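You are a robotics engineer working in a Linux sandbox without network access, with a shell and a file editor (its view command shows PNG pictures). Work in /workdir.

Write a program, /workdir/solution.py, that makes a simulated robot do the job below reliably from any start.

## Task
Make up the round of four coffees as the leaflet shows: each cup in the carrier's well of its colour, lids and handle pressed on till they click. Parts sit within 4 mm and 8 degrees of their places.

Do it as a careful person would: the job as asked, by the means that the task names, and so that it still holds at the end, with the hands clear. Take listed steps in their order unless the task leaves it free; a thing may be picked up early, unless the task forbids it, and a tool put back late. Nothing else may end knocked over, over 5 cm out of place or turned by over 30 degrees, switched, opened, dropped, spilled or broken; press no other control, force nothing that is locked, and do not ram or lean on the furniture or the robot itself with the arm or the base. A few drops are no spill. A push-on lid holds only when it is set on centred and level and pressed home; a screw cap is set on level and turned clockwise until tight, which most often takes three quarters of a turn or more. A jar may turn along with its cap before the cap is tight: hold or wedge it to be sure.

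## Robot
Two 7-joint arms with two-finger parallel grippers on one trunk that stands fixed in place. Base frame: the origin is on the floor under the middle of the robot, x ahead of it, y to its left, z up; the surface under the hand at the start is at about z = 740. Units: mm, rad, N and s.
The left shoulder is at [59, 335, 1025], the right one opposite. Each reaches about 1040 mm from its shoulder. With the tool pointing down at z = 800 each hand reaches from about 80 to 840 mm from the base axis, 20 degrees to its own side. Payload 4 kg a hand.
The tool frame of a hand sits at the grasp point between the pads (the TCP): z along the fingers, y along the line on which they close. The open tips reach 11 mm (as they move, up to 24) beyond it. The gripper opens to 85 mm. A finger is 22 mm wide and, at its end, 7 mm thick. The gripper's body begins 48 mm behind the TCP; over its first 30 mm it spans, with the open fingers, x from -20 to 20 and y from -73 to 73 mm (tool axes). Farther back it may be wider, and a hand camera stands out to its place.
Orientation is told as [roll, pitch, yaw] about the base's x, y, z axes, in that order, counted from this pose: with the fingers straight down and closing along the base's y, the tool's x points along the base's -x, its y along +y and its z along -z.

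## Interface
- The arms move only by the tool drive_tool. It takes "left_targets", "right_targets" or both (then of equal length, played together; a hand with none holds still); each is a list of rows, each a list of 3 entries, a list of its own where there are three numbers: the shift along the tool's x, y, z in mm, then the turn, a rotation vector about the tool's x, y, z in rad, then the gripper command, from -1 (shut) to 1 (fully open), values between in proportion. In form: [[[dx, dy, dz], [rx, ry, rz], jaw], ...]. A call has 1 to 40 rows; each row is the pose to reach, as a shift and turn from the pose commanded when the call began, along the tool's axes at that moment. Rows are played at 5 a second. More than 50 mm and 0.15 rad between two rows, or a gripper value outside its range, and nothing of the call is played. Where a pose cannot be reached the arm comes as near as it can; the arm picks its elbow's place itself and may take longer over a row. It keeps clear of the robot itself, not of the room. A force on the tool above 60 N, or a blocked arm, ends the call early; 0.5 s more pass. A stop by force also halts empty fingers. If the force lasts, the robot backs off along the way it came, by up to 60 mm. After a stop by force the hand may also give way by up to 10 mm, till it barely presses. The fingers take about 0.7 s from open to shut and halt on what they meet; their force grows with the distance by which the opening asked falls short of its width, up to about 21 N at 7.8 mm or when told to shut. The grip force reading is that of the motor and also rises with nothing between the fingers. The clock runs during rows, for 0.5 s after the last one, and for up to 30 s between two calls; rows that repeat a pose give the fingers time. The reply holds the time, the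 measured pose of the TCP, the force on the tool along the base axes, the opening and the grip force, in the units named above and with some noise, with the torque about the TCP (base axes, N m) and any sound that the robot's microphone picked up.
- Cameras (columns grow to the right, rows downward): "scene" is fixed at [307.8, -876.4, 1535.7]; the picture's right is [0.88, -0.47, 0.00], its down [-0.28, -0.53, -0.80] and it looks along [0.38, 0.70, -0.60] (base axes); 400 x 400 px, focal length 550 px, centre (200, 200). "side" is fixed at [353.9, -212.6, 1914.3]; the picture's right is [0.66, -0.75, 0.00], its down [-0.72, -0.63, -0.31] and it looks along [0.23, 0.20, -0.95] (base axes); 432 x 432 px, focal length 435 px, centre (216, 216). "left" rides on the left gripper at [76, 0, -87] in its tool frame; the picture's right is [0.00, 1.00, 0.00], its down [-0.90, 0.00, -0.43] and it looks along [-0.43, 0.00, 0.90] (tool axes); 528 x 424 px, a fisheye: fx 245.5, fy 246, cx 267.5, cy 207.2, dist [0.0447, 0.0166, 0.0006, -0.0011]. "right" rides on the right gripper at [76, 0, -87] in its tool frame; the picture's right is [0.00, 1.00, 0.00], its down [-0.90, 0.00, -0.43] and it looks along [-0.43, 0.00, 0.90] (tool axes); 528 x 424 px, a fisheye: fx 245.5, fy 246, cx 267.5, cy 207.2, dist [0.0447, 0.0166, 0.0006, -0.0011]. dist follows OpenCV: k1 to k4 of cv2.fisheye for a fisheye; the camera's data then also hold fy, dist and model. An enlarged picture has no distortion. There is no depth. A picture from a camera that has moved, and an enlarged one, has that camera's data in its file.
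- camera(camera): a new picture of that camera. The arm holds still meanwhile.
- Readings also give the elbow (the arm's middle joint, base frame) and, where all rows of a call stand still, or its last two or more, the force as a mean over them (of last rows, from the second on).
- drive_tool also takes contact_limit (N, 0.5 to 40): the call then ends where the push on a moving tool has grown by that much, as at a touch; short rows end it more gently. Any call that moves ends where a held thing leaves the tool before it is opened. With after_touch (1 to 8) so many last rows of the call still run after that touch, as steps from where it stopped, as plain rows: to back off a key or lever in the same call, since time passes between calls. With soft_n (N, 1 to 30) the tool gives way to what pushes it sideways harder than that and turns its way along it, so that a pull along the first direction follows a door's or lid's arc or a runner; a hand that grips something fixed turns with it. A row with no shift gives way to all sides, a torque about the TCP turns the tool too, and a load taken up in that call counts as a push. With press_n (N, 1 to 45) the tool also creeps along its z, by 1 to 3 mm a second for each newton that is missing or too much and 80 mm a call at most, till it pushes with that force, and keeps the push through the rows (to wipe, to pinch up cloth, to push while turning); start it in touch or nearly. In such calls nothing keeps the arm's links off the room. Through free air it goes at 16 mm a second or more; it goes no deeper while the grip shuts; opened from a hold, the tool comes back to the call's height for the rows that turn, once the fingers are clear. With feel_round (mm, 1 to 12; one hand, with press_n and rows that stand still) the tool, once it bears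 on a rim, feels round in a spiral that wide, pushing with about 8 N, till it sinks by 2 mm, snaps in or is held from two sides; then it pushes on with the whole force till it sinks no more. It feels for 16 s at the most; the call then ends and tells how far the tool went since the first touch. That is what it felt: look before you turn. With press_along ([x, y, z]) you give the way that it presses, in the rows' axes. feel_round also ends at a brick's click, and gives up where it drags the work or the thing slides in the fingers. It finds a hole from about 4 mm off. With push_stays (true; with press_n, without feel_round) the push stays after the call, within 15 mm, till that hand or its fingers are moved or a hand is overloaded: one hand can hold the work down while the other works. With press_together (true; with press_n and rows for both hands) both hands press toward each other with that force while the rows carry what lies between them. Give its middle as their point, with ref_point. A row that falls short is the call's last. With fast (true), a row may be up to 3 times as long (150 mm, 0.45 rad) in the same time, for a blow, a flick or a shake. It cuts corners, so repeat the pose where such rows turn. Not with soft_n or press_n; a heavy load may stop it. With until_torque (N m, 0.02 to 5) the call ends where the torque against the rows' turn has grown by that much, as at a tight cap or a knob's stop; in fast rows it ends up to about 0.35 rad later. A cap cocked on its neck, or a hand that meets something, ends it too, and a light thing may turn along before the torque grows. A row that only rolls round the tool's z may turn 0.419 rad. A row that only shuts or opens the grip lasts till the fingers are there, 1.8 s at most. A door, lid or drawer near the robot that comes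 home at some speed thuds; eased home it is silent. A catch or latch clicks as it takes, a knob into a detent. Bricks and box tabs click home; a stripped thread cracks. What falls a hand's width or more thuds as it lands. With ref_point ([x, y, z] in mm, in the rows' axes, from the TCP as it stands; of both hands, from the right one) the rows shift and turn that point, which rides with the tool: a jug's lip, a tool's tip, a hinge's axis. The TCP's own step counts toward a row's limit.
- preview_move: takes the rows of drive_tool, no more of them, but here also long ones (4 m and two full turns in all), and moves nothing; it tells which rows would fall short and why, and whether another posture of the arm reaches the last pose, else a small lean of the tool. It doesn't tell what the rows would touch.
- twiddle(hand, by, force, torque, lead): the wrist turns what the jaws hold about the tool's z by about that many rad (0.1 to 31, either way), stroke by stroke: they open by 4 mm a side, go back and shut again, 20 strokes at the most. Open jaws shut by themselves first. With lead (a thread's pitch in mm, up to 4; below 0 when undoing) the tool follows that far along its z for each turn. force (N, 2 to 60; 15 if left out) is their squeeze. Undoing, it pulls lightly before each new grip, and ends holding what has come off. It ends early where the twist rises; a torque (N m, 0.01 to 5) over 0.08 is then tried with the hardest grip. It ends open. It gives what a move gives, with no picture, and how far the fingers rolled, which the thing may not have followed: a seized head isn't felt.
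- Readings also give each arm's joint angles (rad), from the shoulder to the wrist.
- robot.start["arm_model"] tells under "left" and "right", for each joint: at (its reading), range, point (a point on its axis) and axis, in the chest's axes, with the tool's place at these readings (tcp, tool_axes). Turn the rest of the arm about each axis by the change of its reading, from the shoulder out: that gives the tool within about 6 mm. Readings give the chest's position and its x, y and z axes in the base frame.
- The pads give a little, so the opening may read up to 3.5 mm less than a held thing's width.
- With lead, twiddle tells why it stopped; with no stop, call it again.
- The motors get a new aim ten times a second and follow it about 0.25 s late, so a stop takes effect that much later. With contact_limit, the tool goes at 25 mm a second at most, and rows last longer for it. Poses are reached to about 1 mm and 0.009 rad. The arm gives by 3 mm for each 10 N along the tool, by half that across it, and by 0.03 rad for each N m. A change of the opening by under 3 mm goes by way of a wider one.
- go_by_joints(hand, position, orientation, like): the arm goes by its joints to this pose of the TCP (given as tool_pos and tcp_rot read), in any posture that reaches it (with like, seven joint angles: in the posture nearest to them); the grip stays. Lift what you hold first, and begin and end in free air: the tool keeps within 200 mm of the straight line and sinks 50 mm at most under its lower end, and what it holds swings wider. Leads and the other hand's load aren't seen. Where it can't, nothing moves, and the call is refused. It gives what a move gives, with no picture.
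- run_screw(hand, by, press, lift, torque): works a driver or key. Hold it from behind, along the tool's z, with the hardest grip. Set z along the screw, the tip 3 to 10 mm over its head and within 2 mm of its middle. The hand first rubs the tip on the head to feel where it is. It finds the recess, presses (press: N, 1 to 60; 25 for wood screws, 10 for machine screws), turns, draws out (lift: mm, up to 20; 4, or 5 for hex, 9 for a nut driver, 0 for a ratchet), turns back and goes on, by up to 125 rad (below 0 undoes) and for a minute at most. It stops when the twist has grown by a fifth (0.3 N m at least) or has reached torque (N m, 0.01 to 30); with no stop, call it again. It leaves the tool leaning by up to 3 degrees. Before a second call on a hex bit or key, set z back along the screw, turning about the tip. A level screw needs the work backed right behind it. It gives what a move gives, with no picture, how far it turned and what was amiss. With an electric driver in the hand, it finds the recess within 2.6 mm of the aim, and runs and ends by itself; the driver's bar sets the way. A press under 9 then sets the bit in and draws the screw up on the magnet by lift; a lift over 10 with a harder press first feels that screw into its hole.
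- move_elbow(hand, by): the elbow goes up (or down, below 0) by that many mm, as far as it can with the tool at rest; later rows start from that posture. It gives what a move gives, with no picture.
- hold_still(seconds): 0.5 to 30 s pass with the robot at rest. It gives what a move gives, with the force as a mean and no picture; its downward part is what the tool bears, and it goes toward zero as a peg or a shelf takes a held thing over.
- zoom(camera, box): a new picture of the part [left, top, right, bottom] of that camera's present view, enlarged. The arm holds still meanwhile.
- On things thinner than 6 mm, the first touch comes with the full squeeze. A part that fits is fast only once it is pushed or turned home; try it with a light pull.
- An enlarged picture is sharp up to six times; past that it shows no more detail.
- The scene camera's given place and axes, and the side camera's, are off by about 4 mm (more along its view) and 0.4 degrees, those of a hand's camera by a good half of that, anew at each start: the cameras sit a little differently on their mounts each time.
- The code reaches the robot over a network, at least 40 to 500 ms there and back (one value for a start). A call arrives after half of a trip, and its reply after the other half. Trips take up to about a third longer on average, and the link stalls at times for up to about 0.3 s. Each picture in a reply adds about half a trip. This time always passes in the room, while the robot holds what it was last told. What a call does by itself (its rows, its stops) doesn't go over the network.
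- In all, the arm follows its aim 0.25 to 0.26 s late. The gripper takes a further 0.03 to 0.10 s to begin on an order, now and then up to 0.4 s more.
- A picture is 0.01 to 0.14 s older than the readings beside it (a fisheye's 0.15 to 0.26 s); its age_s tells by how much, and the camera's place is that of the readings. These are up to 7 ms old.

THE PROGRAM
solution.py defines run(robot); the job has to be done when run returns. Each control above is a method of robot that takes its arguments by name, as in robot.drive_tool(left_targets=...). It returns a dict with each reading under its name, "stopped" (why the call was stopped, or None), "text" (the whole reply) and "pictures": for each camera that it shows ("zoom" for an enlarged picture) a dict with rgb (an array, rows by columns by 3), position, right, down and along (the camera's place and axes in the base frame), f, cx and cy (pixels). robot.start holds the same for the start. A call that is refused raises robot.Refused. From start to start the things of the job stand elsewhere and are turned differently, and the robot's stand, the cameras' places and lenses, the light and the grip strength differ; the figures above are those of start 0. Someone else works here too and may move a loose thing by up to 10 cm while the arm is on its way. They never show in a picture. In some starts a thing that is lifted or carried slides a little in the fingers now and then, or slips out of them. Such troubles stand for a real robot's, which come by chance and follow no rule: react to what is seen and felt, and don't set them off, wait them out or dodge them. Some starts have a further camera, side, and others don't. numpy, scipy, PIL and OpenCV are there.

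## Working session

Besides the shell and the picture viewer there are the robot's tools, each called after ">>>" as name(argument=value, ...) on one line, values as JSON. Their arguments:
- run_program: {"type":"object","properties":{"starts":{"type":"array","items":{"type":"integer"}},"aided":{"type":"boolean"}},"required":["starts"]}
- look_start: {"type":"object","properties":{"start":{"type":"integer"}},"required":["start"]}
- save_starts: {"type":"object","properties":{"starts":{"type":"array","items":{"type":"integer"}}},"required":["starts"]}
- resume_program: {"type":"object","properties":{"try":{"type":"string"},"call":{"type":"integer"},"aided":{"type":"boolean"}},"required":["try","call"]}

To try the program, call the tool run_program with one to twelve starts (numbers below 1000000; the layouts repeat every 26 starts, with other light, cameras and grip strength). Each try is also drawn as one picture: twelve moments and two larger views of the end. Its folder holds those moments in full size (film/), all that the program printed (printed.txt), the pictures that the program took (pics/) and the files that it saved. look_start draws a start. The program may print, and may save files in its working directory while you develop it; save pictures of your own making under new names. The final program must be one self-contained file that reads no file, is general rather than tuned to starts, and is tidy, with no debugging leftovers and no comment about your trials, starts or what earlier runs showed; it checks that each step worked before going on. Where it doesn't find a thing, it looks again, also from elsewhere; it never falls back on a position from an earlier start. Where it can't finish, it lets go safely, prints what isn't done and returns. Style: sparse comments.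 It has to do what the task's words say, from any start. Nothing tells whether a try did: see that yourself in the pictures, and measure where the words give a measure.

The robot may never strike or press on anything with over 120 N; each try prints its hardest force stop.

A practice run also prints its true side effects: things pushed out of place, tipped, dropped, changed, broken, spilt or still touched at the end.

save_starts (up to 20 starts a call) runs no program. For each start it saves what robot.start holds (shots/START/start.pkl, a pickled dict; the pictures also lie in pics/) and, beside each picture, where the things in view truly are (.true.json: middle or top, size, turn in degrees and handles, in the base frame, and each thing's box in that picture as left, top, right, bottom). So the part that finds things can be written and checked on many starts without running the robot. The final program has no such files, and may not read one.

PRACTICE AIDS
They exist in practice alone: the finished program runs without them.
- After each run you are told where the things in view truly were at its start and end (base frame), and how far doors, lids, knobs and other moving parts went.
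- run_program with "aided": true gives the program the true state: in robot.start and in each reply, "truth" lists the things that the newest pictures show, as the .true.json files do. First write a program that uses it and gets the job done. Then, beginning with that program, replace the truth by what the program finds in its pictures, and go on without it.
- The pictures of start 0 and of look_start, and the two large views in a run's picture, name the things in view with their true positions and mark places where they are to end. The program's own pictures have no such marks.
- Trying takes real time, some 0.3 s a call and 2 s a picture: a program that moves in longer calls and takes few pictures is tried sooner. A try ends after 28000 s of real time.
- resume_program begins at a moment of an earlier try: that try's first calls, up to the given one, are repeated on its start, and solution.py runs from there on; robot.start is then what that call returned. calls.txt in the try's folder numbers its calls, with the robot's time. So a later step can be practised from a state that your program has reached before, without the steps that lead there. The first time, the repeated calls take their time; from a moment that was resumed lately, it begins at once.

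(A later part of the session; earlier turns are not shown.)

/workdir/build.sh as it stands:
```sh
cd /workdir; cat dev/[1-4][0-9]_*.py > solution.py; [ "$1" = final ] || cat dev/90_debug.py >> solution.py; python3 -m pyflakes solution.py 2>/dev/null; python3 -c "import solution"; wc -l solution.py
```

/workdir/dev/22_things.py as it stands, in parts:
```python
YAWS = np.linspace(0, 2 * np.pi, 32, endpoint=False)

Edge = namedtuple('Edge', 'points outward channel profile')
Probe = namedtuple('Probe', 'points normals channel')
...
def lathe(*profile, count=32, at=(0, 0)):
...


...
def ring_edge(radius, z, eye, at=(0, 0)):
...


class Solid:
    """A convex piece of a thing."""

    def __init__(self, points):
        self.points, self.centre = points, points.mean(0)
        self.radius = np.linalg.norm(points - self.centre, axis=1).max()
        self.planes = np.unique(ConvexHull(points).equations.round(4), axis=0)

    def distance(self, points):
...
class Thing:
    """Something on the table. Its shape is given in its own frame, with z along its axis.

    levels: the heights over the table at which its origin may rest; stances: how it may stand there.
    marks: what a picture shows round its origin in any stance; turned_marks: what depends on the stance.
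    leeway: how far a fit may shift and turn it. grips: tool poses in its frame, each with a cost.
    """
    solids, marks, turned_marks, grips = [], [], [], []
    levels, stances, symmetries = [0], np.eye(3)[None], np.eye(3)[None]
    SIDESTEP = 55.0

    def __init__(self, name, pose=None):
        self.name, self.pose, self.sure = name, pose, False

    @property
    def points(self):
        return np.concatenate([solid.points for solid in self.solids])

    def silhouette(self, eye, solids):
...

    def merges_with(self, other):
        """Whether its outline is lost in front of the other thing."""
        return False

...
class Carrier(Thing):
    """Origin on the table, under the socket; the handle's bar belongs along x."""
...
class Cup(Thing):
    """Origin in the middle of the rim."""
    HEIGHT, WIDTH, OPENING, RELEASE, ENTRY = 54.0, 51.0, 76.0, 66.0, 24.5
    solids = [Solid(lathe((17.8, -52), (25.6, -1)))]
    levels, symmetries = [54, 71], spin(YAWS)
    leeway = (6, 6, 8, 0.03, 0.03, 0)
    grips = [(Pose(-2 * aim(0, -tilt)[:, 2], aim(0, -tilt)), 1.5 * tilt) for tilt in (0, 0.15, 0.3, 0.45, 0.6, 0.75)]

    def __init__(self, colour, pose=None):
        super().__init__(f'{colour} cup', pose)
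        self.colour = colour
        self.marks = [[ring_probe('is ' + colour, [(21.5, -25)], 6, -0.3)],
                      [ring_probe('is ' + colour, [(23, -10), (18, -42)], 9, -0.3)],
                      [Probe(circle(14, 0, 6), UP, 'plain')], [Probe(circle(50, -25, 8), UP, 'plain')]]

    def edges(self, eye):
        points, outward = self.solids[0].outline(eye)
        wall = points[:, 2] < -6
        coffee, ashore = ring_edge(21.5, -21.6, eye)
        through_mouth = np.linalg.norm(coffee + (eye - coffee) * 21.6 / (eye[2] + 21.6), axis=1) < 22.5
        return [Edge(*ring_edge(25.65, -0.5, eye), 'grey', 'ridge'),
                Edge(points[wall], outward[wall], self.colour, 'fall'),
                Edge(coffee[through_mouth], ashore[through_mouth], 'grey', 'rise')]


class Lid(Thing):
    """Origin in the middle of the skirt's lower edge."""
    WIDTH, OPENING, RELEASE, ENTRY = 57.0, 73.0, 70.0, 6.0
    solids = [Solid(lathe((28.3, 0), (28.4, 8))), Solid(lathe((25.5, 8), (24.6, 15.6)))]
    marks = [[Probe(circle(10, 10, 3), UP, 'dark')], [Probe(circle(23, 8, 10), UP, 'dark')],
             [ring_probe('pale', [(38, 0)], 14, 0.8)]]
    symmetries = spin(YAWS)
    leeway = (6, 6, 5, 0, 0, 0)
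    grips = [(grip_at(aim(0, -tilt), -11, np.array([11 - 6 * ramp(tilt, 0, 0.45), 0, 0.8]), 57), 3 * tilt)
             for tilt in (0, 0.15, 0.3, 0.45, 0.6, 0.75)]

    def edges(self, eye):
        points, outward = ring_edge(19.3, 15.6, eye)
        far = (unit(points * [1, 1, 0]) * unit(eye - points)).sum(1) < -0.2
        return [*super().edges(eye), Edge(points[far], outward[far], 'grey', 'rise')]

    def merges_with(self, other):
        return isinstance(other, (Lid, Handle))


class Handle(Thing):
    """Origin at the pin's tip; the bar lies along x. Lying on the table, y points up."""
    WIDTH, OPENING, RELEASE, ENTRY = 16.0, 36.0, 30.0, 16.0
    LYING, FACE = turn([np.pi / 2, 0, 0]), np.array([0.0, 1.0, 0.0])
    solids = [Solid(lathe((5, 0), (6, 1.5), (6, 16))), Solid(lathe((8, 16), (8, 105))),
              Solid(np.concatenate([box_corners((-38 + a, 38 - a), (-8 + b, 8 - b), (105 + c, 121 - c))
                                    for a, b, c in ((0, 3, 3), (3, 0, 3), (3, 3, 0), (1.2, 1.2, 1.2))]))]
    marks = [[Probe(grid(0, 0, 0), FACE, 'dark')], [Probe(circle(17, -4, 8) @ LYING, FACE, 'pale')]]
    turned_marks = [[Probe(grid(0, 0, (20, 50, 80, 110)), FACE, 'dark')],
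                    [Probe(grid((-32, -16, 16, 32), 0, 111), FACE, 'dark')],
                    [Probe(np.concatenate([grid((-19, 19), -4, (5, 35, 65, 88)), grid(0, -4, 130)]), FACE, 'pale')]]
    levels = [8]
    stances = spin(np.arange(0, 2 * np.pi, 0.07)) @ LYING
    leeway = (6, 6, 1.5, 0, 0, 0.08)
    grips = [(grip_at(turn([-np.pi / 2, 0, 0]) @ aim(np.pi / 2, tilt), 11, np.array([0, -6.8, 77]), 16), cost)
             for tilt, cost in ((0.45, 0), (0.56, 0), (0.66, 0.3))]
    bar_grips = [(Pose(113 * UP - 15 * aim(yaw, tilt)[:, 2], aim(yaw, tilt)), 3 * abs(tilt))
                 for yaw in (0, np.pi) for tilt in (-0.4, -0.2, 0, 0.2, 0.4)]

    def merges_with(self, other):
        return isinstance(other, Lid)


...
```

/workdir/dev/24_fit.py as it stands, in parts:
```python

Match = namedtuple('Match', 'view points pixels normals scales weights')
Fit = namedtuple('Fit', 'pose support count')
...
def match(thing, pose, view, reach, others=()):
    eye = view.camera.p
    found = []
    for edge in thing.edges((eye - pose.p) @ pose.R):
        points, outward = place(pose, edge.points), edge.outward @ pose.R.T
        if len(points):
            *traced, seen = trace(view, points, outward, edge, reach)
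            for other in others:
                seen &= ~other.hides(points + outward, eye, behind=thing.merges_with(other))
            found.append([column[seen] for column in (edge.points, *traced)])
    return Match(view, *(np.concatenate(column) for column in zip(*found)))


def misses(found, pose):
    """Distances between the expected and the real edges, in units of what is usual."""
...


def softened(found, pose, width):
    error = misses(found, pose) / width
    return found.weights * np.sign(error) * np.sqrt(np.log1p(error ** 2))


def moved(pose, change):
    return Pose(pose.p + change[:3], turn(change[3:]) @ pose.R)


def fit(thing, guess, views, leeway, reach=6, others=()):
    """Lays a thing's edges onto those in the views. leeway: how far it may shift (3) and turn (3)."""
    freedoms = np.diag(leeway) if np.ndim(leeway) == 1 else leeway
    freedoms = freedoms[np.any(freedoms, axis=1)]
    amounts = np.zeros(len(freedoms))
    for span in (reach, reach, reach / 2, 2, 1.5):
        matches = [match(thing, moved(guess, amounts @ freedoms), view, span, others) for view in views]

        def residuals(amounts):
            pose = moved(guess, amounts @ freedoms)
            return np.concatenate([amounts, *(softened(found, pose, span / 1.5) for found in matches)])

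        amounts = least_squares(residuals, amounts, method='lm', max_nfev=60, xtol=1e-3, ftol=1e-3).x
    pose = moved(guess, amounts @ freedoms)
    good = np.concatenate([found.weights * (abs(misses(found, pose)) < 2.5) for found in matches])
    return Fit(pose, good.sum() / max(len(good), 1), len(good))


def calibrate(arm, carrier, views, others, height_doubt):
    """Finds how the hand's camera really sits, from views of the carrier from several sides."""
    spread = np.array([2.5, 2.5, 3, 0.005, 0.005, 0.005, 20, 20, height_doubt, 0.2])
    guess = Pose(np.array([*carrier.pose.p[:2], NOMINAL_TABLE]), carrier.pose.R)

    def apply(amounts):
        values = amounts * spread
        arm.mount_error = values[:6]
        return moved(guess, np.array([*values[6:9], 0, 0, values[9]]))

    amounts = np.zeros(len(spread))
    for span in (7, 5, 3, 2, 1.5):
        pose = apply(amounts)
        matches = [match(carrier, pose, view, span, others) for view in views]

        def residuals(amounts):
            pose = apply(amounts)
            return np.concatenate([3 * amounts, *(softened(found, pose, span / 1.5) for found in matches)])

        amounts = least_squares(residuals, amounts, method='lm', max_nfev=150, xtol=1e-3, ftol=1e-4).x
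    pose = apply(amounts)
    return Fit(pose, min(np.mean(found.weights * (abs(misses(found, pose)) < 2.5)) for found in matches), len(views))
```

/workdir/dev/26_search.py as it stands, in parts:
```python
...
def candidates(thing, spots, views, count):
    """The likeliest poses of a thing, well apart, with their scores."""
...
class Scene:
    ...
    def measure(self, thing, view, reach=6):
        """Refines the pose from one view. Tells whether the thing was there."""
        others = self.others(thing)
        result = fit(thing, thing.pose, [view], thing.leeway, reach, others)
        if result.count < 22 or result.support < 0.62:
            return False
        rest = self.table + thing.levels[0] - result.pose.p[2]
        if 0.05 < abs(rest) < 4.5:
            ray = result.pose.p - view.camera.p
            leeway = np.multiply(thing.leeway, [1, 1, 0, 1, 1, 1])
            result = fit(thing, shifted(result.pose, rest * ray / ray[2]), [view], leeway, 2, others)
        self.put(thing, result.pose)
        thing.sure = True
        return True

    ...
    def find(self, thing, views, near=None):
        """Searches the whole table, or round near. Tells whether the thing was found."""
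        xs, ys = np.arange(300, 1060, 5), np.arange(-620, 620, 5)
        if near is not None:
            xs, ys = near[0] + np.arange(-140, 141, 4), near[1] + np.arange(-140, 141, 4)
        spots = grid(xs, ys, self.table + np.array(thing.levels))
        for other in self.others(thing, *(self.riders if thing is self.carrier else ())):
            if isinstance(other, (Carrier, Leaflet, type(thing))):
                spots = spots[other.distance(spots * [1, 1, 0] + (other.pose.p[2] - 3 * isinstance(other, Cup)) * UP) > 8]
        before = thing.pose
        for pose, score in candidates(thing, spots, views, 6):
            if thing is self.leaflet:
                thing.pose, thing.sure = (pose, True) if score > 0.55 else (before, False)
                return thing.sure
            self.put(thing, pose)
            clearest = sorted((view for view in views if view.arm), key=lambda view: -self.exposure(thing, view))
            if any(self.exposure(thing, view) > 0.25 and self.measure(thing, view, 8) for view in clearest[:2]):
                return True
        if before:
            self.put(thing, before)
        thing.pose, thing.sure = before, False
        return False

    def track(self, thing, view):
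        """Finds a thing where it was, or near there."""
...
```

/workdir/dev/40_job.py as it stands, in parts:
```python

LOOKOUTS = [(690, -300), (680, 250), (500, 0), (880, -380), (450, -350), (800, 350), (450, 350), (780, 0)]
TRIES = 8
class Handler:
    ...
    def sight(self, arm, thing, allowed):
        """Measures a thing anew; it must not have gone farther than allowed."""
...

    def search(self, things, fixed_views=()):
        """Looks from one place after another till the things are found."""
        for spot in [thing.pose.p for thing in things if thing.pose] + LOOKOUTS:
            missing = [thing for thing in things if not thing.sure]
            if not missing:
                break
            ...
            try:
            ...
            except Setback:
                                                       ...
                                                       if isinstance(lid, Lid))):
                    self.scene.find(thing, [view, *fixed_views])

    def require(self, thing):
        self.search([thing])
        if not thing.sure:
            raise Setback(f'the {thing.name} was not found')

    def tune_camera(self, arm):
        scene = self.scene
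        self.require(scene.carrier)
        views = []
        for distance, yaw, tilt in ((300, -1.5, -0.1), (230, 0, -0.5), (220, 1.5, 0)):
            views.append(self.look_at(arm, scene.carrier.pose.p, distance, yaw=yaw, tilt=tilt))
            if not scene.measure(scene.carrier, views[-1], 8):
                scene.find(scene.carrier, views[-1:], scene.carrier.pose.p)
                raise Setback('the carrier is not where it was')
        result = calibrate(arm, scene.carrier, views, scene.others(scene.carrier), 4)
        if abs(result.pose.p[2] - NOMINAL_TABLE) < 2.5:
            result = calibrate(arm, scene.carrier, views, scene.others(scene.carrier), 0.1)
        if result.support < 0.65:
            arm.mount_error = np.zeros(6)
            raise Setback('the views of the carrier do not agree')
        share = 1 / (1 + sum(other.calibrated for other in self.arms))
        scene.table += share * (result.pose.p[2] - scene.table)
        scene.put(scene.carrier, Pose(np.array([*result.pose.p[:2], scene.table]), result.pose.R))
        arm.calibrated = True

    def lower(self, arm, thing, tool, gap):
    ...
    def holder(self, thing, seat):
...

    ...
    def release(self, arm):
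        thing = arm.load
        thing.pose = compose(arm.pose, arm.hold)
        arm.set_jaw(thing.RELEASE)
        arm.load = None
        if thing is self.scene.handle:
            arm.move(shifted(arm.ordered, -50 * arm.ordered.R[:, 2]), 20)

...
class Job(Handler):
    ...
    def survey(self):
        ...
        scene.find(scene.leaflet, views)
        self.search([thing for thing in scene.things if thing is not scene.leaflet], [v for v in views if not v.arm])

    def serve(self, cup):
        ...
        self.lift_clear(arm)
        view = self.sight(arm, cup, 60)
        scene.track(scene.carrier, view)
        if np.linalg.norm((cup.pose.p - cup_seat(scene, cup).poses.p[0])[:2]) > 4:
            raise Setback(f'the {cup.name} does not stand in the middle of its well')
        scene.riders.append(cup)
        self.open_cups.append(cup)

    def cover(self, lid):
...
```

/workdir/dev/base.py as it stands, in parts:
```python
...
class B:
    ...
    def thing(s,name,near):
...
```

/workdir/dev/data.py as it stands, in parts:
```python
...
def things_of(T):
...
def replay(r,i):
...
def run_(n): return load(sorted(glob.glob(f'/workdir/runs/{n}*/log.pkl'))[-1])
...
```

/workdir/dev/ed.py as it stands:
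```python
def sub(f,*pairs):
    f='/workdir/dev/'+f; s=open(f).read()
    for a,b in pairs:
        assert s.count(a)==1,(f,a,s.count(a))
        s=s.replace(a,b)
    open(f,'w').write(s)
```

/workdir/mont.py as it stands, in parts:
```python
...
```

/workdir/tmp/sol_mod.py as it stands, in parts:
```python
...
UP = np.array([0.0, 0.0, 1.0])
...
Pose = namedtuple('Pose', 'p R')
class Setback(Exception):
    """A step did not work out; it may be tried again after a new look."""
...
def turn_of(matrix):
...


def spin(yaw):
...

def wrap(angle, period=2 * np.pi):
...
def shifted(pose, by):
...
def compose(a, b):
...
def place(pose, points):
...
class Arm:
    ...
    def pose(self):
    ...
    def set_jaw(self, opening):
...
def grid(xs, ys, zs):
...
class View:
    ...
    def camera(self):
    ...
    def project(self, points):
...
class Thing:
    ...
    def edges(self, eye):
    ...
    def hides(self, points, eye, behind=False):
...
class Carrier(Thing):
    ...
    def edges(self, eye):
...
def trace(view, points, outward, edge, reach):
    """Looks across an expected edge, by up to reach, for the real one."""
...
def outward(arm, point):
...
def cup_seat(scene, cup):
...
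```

View /workdir/tmp/a.png

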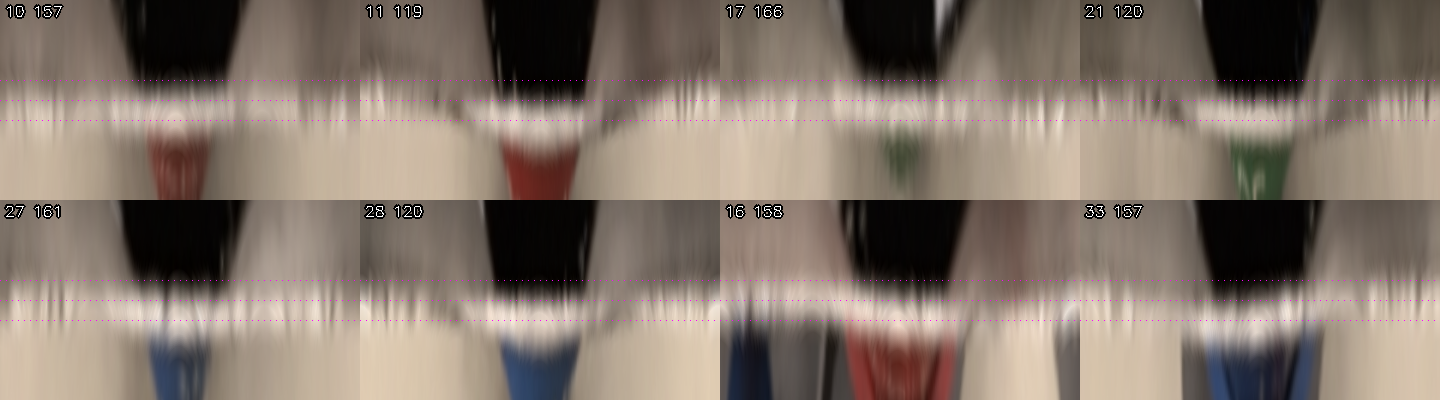

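```bash
cd /workdir && export PYTHONPATH=dev:$PYTHONPATH OMP_NUM_THREADS=1 OPENBLAS_NUM_THREADS=1 && python3 - <<'E'
from ed import sub
sub('22_things.py',
("Edge = namedtuple('Edge', 'points outward channel profile')","Edge = namedtuple('Edge', 'points outward channel profile trust', defaults=[1.0])"),
('''        wall = points[:, 2] < -6
        coffee, ashore = ring_edge(21.5, -21.6, eye)
        through_mouth = np.linalg.norm(coffee + (eye - coffee) * 21.6 / (eye[2] + 21.6), axis=1) < 22.5
        return [Edge(*ring_edge(25.65, -0.5, eye), 'grey', 'ridge'),
                Edge(points[wall], outward[wall], self.colour, 'fall'),
                Edge(coffee[through_mouth], ashore[through_mouth], 'grey', 'rise')]
''','''        wall = (points[:, 2] < -6) & (off_axis(points, eye, 0) > 28)
        coffee, ashore = ring_edge(21.5, -21.6, eye)
        through_mouth = off_axis(coffee, eye, 0) < 22.5
        lip, onto_lip = ring_edge(24.65, 0, eye)
        over_coffee = off_axis(lip, eye, -21.6) < 20
        return [Edge(*ring_edge(25.65, -0.5, eye), 'grey', 'ridge', 0.7),
                Edge(lip[over_coffee], onto_lip[over_coffee], 'grey', 'rise', 1.5),
                Edge(points[wall], outward[wall], self.colour, 'fall'),
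                Edge(coffee[through_mouth], ashore[through_mouth], 'grey', 'rise', 0.4)]
'''),
('''class Solid:''','''def off_axis(points, eye, z):
    """How far from the axis the eye's rays through the points pass the height z."""
    return np.linalg.norm((points + (eye - points) * (z - points[:, 2:]) / (eye[2] - points[:, 2:]))[:, :2], axis=1)


class Solid:'''),
("    SIDESTEP = 55.0\n","    SIDESTEP, LEAST_SUPPORT = 55.0, 0.5\n"),
("WIDTH, OPENING, RELEASE, ENTRY = 57.0, 73.0, 70.0, 6.0","WIDTH, OPENING, RELEASE, ENTRY, LEAST_SUPPORT = 57.0, 73.0, 70.0, 6.0, 0.62"),
("WIDTH, OPENING, RELEASE, ENTRY = 16.0, 36.0, 30.0, 16.0","WIDTH, OPENING, RELEASE, ENTRY, LEAST_SUPPORT = 16.0, 36.0, 30.0, 16.0, 0.62"),
('''    def merges_with(self, other):
        """Whether its outline''','''    def perches(self, scene):
        """Places off the table where its origin may be."""
        return np.zeros((0, 3))

    def merges_with(self, other):
        """Whether its outline'''),
('''

class Lid(Thing):''','''
    def perches(self, scene):
        if not scene.carrier.pose:
            return super().perches(scene)
        well = [*Carrier.WELLS[self.colour], Carrier.FLOOR + self.HEIGHT]
        return place(scene.carrier.pose, well + grid((-4, 0, 4), (-4, 0, 4), 0))


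class Lid(Thing):'''))
sub('24_fit.py',
("'view points pixels normals scales weights'","'view points trust pixels normals scales weights'"),
("for column in (edge.points, *traced)]","for column in (edge.points, np.full(len(seen), edge.trust), *traced)]"),
("    return found.weights * np.sign(error)","    return found.trust * found.weights * np.sign(error)"),
('''    good = np.concatenate([found.weights * (abs(misses(found, pose)) < 2.5) for found in matches])
    return Fit(pose, good.sum() / max(len(good), 1), len(good))
''','''    return Fit(pose, min(support(found, pose) for found in matches), sum(len(found.points) for found in matches))
'''),
("    return Fit(pose, min(np.mean(found.weights * (abs(misses(found, pose)) < 2.5)) for found in matches), len(views))",
 "    return Fit(pose, min(support(found, pose) for found in matches), sum(len(found.points) for found in matches))"),
('''def moved(pose''','''def support(found, pose):
    """The share of the expected edges that the picture bears out."""
    return (found.trust * found.weights * (abs(misses(found, pose)) < 2.5)).sum() / (found.trust.sum() + 1e-9)


def moved(pose'''))
sub('26_search.py',
("result.support < 0.62","result.support < thing.LEAST_SUPPORT"),
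("        before = thing.pose\n        for pose, score in candidates(thing, spots, views, 6):","        before = thing.pose\n        for pose, score in candidates(thing, np.concatenate([spots, thing.perches(self)]), views, 6):"))
E
cat > tmp/c.py <<'E'
from data import *
r=run_('012')
me=np.array([-0.87,-1.25,0.05,-.00047,-.00147,-.00042])
for i in list(range(10,18))+list(range(20,34)):
    sc,a,v=replay(r,i); a.mount_error=me
    t=min([o for o in things_of(v.truth) if isinstance(o,Cup)],key=lambda o:np.linalg.norm(o.pose.p-a.pose.p))
    f=fit(t,t.pose,[v],t.leeway,4,[sc.carrier])
    print(i,t.name,t.pose.p[2],round(f.support,2),f.count,(f.pose.p-27*f.pose.R[:,2]-t.pose.p+27*UP)@a.pose.R,turn_of(f.pose.R)@a.pose.R*57)
E
python3 tmp/c.py
```

```text
10 red cup 794.0 0.78 103 [ 0.67  0.17 -1.87] [-0.15  0.36 -0.01]
11 red cup 794.0 0.75 109 [ 1.44 -0.16 -1.97] [ 0.01 -0.12  0.  ]
12 red cup 887.0 0.9 86 [ 1.23  0.4  -1.5 ] [-0.39 -0.17  0.01]
13 red cup 884.0 0.9 85 [ 1.37  0.08 -2.18] [-0.82  0.21  0.01]
14 red cup 829.0 0.76 85 [ 1.63 -0.5  -1.59] [-0.39  0.3   0.01]
15 red cup 802.0 0.79 64 [-0.42 -0.67  0.76] [ 0.28 -0.99 -0.01]
16 red cup 801.0 0.82 84 [-1.08 -0.85  1.6 ] [ 0.78 -0.79 -0.02]
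17 green cup 794.0 0.72 91 [ 1.23 -0.18 -2.55] [0.06 0.94 0.  ]
20 green cup 794.0 0.81 94 [ 1.25 -0.12 -2.33] [ 0.    0.97 -0.02]
21 green cup 794.0 0.74 103 [ 1.39  0.05 -1.99] [-0.17 -0.03 -0.02]
22 green cup 889.0 0.86 73 [ 1.63  0.84 -2.88] [-0.11 -0.2  -0.01]
23 green cup 885.0 0.89 75 [ 2.42  0.71 -2.4 ] [-0.65  0.3  -0.09]
24 green cup 830.0 0.88 76 [ 1.29  0.38 -1.07] [-0.7   0.34 -0.09]
25 green cup 801.0 0.86 60 [-0.43 -0.64  0.73] [ 0.54 -1.11  0.07]
26 green cup 801.0 0.9 84 [-1.14  0.1   1.79] [ 0.13 -0.59  0.01]
27 blue cup 794.0 0.74 103 [ 0.31  0.16 -1.02] [-0.45 -0.02  0.01]
28 blue cup 794.0 0.73 110 [ 1.28  0.08 -2.27] [-0.12 -0.25  0.  ]
29 blue cup 889.0 0.86 86 [ 1.66  0.31 -1.99] [-0.18 -0.52  0.01]
30 blue cup 886.0 0.85 88 [ 0.84  0.31 -1.86] [-0.63 -0.5   0.01]
31 blue cup 831.0 0.78 87 [ 1.44 -0.19 -2.45] [-0.88 -0.23  0.01]
32 blue cup 801.0 0.77 65 [ 0.85 -0.   -1.69] [-0.41 -0.97  0.01]
33 blue cup 801.0 0.75 84 [-0.22  0.19 -0.62] [ 0.61 -1.04 -0.01]
```

```bash
cd /workdir && export PYTHONPATH=dev:$PYTHONPATH OMP_NUM_THREADS=1 OPENBLAS_NUM_THREADS=1 && cat > tmp/c.py <<'E'
from data import *
r=run_('012')
me=np.array([-0.87,-1.25,0.05,-.00047,-.00147,-.00042])
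for name,rad,z,ch,prof in (('ridge',25.65,-.5,'grey','ridge'),('inner',24.65,0,'grey','rise'),('coffee',21.5,-21.6,'grey','rise'),('wall',0,0,0,0)):
  print(name)
  for grp in ((10,17,20,27),(11,21,28),(12,13,22,23,29,30),(15,25,32),(16,26,33)):
    A=[];
    for i in grp:
        sc,a,v=replay(r,i); a.mount_error=me
        t=min([o for o in things_of(v.truth) if isinstance(o,Cup)],key=lambda o:np.linalg.norm(o.pose.p-a.pose.p))
        eye=v.camera.p-t.pose.p
        if name=='wall': e=t.edges(eye)[2]
        else: e=Edge(*ring_edge(rad,z,eye),ch,prof)
        P=e.points+t.pose.p
        px,n,sc_,w,seen=trace(v,P,e.outward,e,2.5)
        if name=='coffee': seen&=off_axis(e.points,eye,0)<22.5
        if name=='wall': seen&=~sc.carrier.hides(P,v.camera.p)
        d=((px-v.project(P))*n).sum(1)/sc_
        ang=abs(wrap(np.arctan2(e.points[:,1],e.points[:,0])-np.arctan2(eye[1],eye[0])))
        A+=list(zip(ang[seen],d[seen],w[seen]))
    A=np.array(A).reshape(-1,3); s=''
    for lo in np.arange(6)*np.pi/6:
        m=(A[:,0]>=lo)&(A[:,0]<lo+np.pi/6); g=m&(A[:,2]>.3)
        s+=f' {np.median(A[g,1]):5.2f}±{A[g,1].std():.2f} w{A[m,2].mean():.1f} |' if g.sum()>2 else '        -        |'
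    print('  ',s,grp)
E
python3 tmp/c.py
```

```text
ridge
     0.00±0.10 w1.0 |  0.03±0.16 w1.0 |  0.05±0.25 w0.9 |  0.34±0.26 w0.7 |  0.70±0.26 w0.5 |  0.87±0.25 w0.4 | (10, 17, 20, 27)
     0.31±0.11 w1.0 |  0.13±0.17 w1.0 | -0.46±0.83 w0.4 |  1.05±0.40 w0.2 |  0.80±0.29 w0.6 |  0.79±0.29 w0.7 | (11, 21, 28)
     0.28±0.32 w1.0 |  0.30±0.38 w1.0 |        -        |        -        |  0.73±0.58 w0.7 |  0.86±0.47 w0.7 | (12, 13, 22, 23, 29, 30)
     0.55±0.14 w1.0 |  0.34±0.17 w1.0 |        -        |        -        |  0.02±0.70 w0.8 | -0.05±0.68 w0.8 | (15, 25, 32)
     0.14±0.17 w1.0 | -0.02±0.32 w1.0 | -0.34±0.50 w0.9 | -0.35±0.56 w0.6 | -0.27±0.68 w0.7 | -0.22±0.66 w0.8 | (16, 26, 33)
inner
    -0.29±0.14 w1.0 | -0.44±0.56 w1.0 | -0.34±0.41 w1.0 | -0.23±0.39 w1.0 |  0.01±0.29 w1.0 |  0.17±0.32 w1.0 | (10, 17, 20, 27)
     0.25±0.11 w1.0 |  0.19±0.19 w1.0 |  1.37±1.01 w0.9 |  0.65±0.47 w1.0 |  0.02±0.19 w1.0 | -0.10±0.27 w1.0 | (11, 21, 28)
     0.39±0.32 w1.0 |  0.21±0.38 w1.0 |        -        | -0.04±0.72 w1.0 | -0.17±0.46 w1.0 | -0.21±0.30 w1.0 | (12, 13, 22, 23, 29, 30)
     0.60±0.14 w1.0 |  0.40±0.18 w1.0 |        -        |        -        | -0.32±0.65 w0.9 | -0.50±0.66 w0.9 | (15, 25, 32)
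    -0.04±0.17 w1.0 | -0.24±0.32 w1.0 | -0.61±0.55 w1.0 | -0.52±0.60 w1.0 | -0.48±0.48 w1.0 | -0.55±0.34 w0.8 | (16, 26, 33)
coffee
           -        |        -        |  0.08±0.98 w1.0 |  0.12±1.09 w1.0 |  0.21±0.83 w1.0 |  0.43±0.59 w1.0 | (10, 17, 20, 27)
           -        |        -        | -0.01±0.12 w1.0 |  0.26±0.51 w1.0 |  0.17±0.68 w1.0 |  0.50±0.38 w1.0 | (11, 21, 28)
           -        |        -        |        -        | -0.14±0.43 w1.0 | -0.24±0.55 w0.9 |  0.24±0.74 w0.8 | (12, 13, 22, 23, 29, 30)
           -        |        -        |        -        |  0.03±0.60 w1.0 | -0.54±0.61 w0.9 |  0.39±0.50 w0.8 | (15, 25, 32)
           -        |        -        | -0.00±0.76 w1.0 | -0.25±0.92 w1.0 | -0.78±0.96 w1.0 |  0.04±0.91 w1.0 | (16, 26, 33)
wall
     0.55±0.58 w0.6 |  0.34±0.44 w0.7 |        -        |        -        |        -        |        -        | (10, 17, 20, 27)
     0.37±0.25 w0.8 |  0.46±0.31 w0.8 |        -        |        -        |        -        |        -        | (11, 21, 28)
     0.44±0.45 w1.0 |  0.41±0.61 w0.9 |        -        |        -        |        -        |        -        | (12, 13, 22, 23, 29, 30)
           -        |  0.24±0.99 w0.4 |        -        |        -        |        -        |        -        | (15, 25, 32)
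           -        |        -        |        -        |        -        |        -        |        -        | (16, 26, 33)
```

```bash
cd /workdir && export PYTHONPATH=dev:$PYTHONPATH OMP_NUM_THREADS=1 OPENBLAS_NUM_THREADS=1 && python3 - <<'E'
from ed import sub
sub('22_things.py',
('''        lip, onto_lip = ring_edge(24.65, 0, eye)
        over_coffee = off_axis(lip, eye, -21.6) < 20
        return [Edge(*ring_edge(25.65, -0.5, eye), 'grey', 'ridge', 0.7),
                Edge(lip[over_coffee], onto_lip[over_coffee], 'grey', 'rise', 1.5),
''','''        near, onto_near = ring_edge(24.25, -1, eye)
        far, onto_far = ring_edge(24.5, 0, eye)
        over_coffee, over_wall = off_axis(near, eye, -21.6) < 20, off_axis(far, eye, -10) > 25.5
        return [Edge(*ring_edge(25.9, -0.5, eye), 'grey', 'ridge', 0.4),
                Edge(near[over_coffee], onto_near[over_coffee], 'grey', 'rise', 1.3),
                Edge(far[over_wall], onto_far[over_wall], 'grey', 'rise'),
'''),
("lathe((17.8, -52), (25.6, -1))","lathe((18.2, -52), (26, -1))"))
E
cat > tmp/c.py <<'E'
from data import *
r=run_('012')
me=np.array([-0.87,-1.25,0.05,-.00047,-.00147,-.00042])
for i in list(range(10,18))+list(range(20,34)):
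    sc,a,v=replay(r,i); a.mount_error=me
    t=min([o for o in things_of(v.truth) if isinstance(o,Cup)],key=lambda o:np.linalg.norm(o.pose.p-a.pose.p))
    f=fit(t,shifted(t.pose,[2,1,-2]),[v],t.leeway,6,[sc.carrier])
    print(i,t.name,t.pose.p[2],round(f.support,2),f.count,(f.pose.p-27*f.pose.R[:,2]-t.pose.p+27*UP)@a.pose.R,turn_of(f.pose.R)@a.pose.R*57)
E
python3 tmp/c.py
```

```text
10 red cup 794.0 0.83 131 [-0.04  0.16 -0.42] [ 0.   -0.06  0.  ]
11 red cup 794.0 0.76 139 [ 0.46 -0.1  -0.43] [ 0.02 -0.14  0.  ]
12 red cup 887.0 0.9 104 [0.07 0.46 0.3 ] [-0.41 -0.13  0.01]
13 red cup 884.0 0.92 104 [ 0.15  0.05 -0.3 ] [-0.79  0.24  0.01]
14 red cup 829.0 0.78 104 [ 0.46 -0.54  0.18] [-0.37  0.35  0.01]
15 red cup 802.0 0.78 82 [ 0.59 -0.38  0.6 ] [-0.15  0.56  0.01]
16 red cup 801.0 0.82 115 [ 0.74 -1.47 -0.09] [ 1.67  1.21 -0.02]
17 green cup 794.0 0.76 119 [-0.05 -0.44 -0.53] [0.59 0.06 0.09]
20 green cup 794.0 0.84 121 [ 0.08 -0.35 -0.22] [0.45 0.32 0.06]
21 green cup 794.0 0.73 132 [ 0.34  0.04 -0.58] [-0.35 -0.52 -0.04]
22 green cup 889.0 0.85 93 [ 0.26  0.89 -0.69] [-0.16 -0.51 -0.02]
23 green cup 885.0 0.89 93 [ 1.35  0.8  -0.79] [-0.71 -0.05 -0.1 ]
24 green cup 830.0 0.87 94 [ 0.55  0.36 -0.13] [-0.72 -0.07 -0.1 ]
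25 green cup 801.0 0.78 76 [ 0.12 -0.32  0.4 ] [-0.03 -0.63 -0.01]
26 green cup 801.0 0.88 111 [-1.32 -0.01  2.33] [ 0.45 -0.66  0.05]
27 blue cup 794.0 0.78 131 [-0.4   0.07  0.52] [-0.26 -0.32  0.  ]
28 blue cup 794.0 0.74 142 [ 0.24  0.01 -0.55] [-0.04 -0.2   0.  ]
29 blue cup 889.0 0.86 105 [0.35 0.26 0.11] [-0.15 -0.47  0.01]
30 blue cup 886.0 0.85 106 [-0.45  0.29  0.2 ] [-0.52 -0.47  0.01]
31 blue cup 831.0 0.77 104 [ 0.22 -0.28 -0.43] [-0.69 -0.12  0.01]
32 blue cup 801.0 0.76 83 [ 0.84 -0.05 -0.73] [-0.24 -0.02  0.  ]
33 blue cup 801.0 0.85 113 [0.1  0.27 0.03] [ 0.48 -0.15 -0.01]
```

```bash
cd /workdir && export PYTHONPATH=dev:$PYTHONPATH OMP_NUM_THREADS=1 OPENBLAS_NUM_THREADS=1 && python3 - <<'E'
from ed import sub
sub('22_things.py',
("    levels, symmetries = [54, 71], spin(YAWS)\n    leeway = (6, 6, 8, 0.03, 0.03, 0)","    levels, rests, symmetries = [54, 71], [54, 60.5], spin(YAWS)\n    leeway = (6, 6, 8, 0, 0, 0)"),
("    levels, stances, symmetries = [0], np.eye(3)[None], np.eye(3)[None]","    levels, rests, stances, symmetries = [0], [0], np.eye(3)[None], np.eye(3)[None]"),
("    levels = [8]\n","    levels = rests = [8]\n"),
("    levels: the heights over the table at which its origin may rest; stances: how it may stand there.\n",
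 "    levels: heights over the table at which its origin is sought; rests: those that are exactly known.\n    stances: how it may stand there.\n"))
sub('26_search.py',
('''        rest = self.table + thing.levels[0] - result.pose.p[2]
        if 0.05 < abs(rest) < 4.5:''','''        rest = min(self.table + np.array(thing.rests) - result.pose.p[2], key=abs)
        if 0.05 < abs(rest) < 4.5:'''))
sub('40_job.py',
("LOOKOUTS = [(690, -300), (680, 250), (500, 0), (880, -380), (450, -350), (800, 350), (450, 350), (780, 0)]",
 "LOOKOUTS = np.array([(620, -280), (570, 220), (790, 280), (430, 10), (860, -330), (430, -350), (430, 360), (760, -10)])"),
('''    def search(self, things, fixed_views=()):
        """Looks from one place after another till the things are found."""
        for spot in [thing.pose.p for thing in things if thing.pose] + LOOKOUTS:
''','''    def search(self, things, spots, earlier=()):
        """Looks from one place after another till the things are found."""
        for spot in spots:
'''),
("[view, *fixed_views])","[view, *earlier])"),
('''        self.search([thing])
''','''        spots = LOOKOUTS
        if thing.pose:
            last = thing.pose.p[:2]
            spots = [last, *sorted(LOOKOUTS, key=lambda spot: np.linalg.norm(spot - last))]
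        self.search([thing], spots)
'''),
("[v for v in views if not v.arm])","LOOKOUTS, views)"),
('''        scene = self.scene
        self.require(scene.carrier)
        arm = self.holder(cup, cup_seat(scene, cup))
''','''        scene = self.scene
        self.require(scene.carrier)
        if not self.in_well(cup):
            self.set_cup(cup)
        if not self.in_well(cup):
            raise Setback(f'the {cup.name} does not stand in the middle of its well')
        scene.riders.append(cup)
        self.open_cups.append(cup)

    def in_well(self, cup):
        if self.active.load is cup:
            return False
        self.require(cup)
        return np.linalg.norm((cup.pose.p - cup_seat(self.scene, cup).poses.p[0]) * [1, 1, 0.5]) < 3.3

    def set_cup(self, cup):
        scene = self.scene
        arm = self.holder(cup, cup_seat(scene, cup))
'''),
('''        view = self.sight(arm, cup, 60)
        scene.track(scene.carrier, view)
        if np.linalg.norm((cup.pose.p - cup_seat(scene, cup).poses.p[0])[:2]) > 4:
            raise Setback(f'the {cup.name} does not stand in the middle of its well')
        scene.riders.append(cup)
        self.open_cups.append(cup)
''','''        scene.track(cup, self.sight(arm, scene.carrier, 150))
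'''),
('''        thing.pose = compose(arm.pose, arm.hold)
        arm.set_jaw(thing.RELEASE)
''','''        thing.pose = compose(arm.pose, arm.hold)
        if thing is not self.scene.handle:
            thing.pose = Pose(thing.pose.p, np.eye(3))
        arm.set_jaw(thing.RELEASE)
'''))
E
sh build.sh
```

```text
1408 solution.py
```

>>> run_program(starts=[2,0,5], aided=true)

```text
start 2: the program ran to its end; ended at 618 s after 396 calls; force stops 0; side effects: round lid1 is still touched; picture: runs/013_start2/film.png
truly, at the start (base frame, mm): cup carrier middle [598.0, 7.0, 755.0], turned -90.0 degrees; red espresso cup middle [479.0, 148.0, 767.0], turned -17.0 degrees; green espresso cup middle [744.0, 101.0, 767.0], turned 105.0 degrees; blue espresso cup middle [437.0, 16.0, 767.0], turned -154.0 degrees; yellow espresso cup middle [506.0, 399.0, 767.0], turned 178.0 degrees; espresso lid middle [788.0, -326.0, 748.0], turned 104.0 degrees; espresso lid middle [530.0, -361.0, 748.0], turned -1.0 degrees; espresso lid middle [741.0, -131.0, 748.0], turned 175.0 degrees; espresso lid middle [613.0, -188.0, 748.0], turned 141.0 degrees; carrier handle middle [445.0, -182.0, 748.0], turned -22.0 degrees
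truly, at the end (base frame, mm): cup carrier middle [598.0, 7.0, 755.0], turned -90.0 degrees; red espresso cup middle [643.0, 53.0, 774.0], turned -16.0 degrees; green espresso cup middle [645.0, -39.0, 774.0], turned 94.0 degrees; blue espresso cup middle [551.0, 53.0, 774.0], turned -143.0 degrees; yellow espresso cup middle [447.0, -178.0, 823.0], turned 38.0 degrees; espresso lid middle [643.0, 53.0, 803.0], turned 138.0 degrees; espresso lid middle [441.0, -193.0, 847.0], turned -59.0 degrees; espresso lid middle [551.0, 53.0, 803.0], turned -151.0 degrees; espresso lid middle [645.0, -39.0, 803.0], turned 152.0 degrees; carrier handle middle [446.0, -181.0, 748.0], turned -22.0 degrees
Trying again: the red cup is not where it was.
Trying again: the right hand met something on its way down.
Trying again: the right hand met something on its way down.
Trying again: the right hand met something on its way down.
Trying again: the right hand met something on its way down.
Trying again: the right hand met something on its way down.
Trying again: the right hand met something on its way down.
Trying again: the right hand met something on its way down.
Trying again: the right hand met something on its way down.
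Not done: too many tries.

start 0: the program ran to its end; ended at 609 s after 455 calls; force stops 0; side effects: round handle is still touched; picture: runs/013_start0/film.png
truly, at the start (base frame, mm): cup carrier middle [672.0, 1.0, 755.0], turned -91.0 degrees; red espresso cup middle [800.0, 215.0, 767.0], turned -83.0 degrees; green espresso cup middle [601.0, 141.0, 767.0], turned -72.0 degrees; blue espresso cup middle [501.0, 34.0, 767.0], turned 42.0 degrees; yellow espresso cup middle [635.0, 320.0, 785.0], turned 62.0 degrees; espresso lid middle [772.0, -179.0, 748.0], turned -179.0 degrees; espresso lid middle [638.0, -220.0, 748.0], turned -32.0 degrees; espresso lid middle [748.0, -403.0, 748.0], turned -131.0 degrees; espresso lid middle [915.0, -269.0, 748.0], turned 106.0 degrees; carrier handle middle [488.0, -196.0, 748.0], turned 17.0 degrees
truly, at the end (base frame, mm): cup carrier middle [673.0, 1.0, 755.0], turned -91.0 degrees; red espresso cup middle [719.0, 46.0, 774.0], turned -94.0 degrees; green espresso cup middle [718.0, -46.0, 774.0], turned -86.0 degrees; blue espresso cup middle [628.0, 49.0, 774.0], turned 41.0 degrees; yellow espresso cup middle [627.0, -44.0, 774.0], turned 36.0 degrees; espresso lid middle [718.0, -46.0, 803.0], turned -168.0 degrees; espresso lid middle [628.0, 49.0, 803.0], turned -11.0 degrees; espresso lid middle [627.0, -44.0, 803.0], turned -93.0 degrees; espresso lid middle [719.0, 46.0, 803.0], turned 151.0 degrees; carrier handle middle [633.0, 42.0, 896.0], turned 34.0 degrees; leaflet middle [959.0, 25.0, 873.0], turned -92.0 degrees
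Trying again: the green cup is not where it was.
Trying again: the carrier is not where it was.
Trying again: the carrier is not where it was.
Trying again: the carrier is not where it was.
Trying again: the carrier is not where it was.
Trying again: the carrier is not where it was.
Trying again: the carrier is not where it was.
Trying again: the carrier is not where it was.
Trying again: the carrier is not where it was.
Not done: too many tries.

start 5: the program ran to its end; ended at 232 s after 157 calls; force stops 0; side effects: none; picture: runs/013_start5/film.png
truly, at the start (base frame, mm): cup carrier middle [534.0, -95.0, 755.0], turned -14.0 degrees; red espresso cup middle [559.0, 178.0, 785.0], turned -157.0 degrees; green espresso cup middle [508.0, 312.0, 767.0], turned -155.0 degrees; blue espresso cup middle [656.0, 166.0, 785.0], turned 90.0 degrees; yellow espresso cup middle [666.0, 249.0, 785.0], turned -153.0 degrees; espresso lid middle [700.0, -189.0, 748.0], turned -19.0 degrees; espresso lid middle [627.0, -407.0, 748.0], turned 17.0 degrees; espresso lid middle [704.0, -29.0, 748.0], turned -162.0 degrees; espresso lid middle [634.0, -283.0, 748.0], turned 162.0 degrees; carrier handle middle [479.0, -315.0, 748.0], turned -22.0 degrees
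truly, at the end (base frame, mm): cup carrier middle [534.0, -95.0, 755.0], turned -14.0 degrees; red espresso cup middle [500.0, -40.0, 774.0], turned -170.0 degrees; green espresso cup middle [508.0, 312.0, 767.0], turned -155.0 degrees; blue espresso cup middle [656.0, 166.0, 785.0], turned 90.0 degrees; yellow espresso cup middle [666.0, 249.0, 785.0], turned -153.0 degrees; espresso lid middle [700.0, -189.0, 748.0], turned -19.0 degrees; espresso lid middle [627.0, -407.0, 748.0], turned 17.0 degrees; espresso lid middle [704.0, -29.0, 748.0], turned -162.0 degrees; espresso lid middle [634.0, -283.0, 748.0], turned 162.0 degrees; carrier handle middle [479.0, -315.0, 748.0], turned -22.0 degrees; leaflet middle [920.0, -96.0, 873.0], turned -89.0 degrees
Trying again: the carrier is not where it was.
Trying again: the carrier is not where it was.
Trying again: the carrier is not where it was.
Trying again: the carrier is not where it was.
Trying again: the left arm fell short.
Trying again: the left hand finds no free way.
Trying again: the left hand finds no free way.
Trying again: the left hand finds no free way.
Trying again: the left hand finds no free way.
Not done: too many tries.
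```

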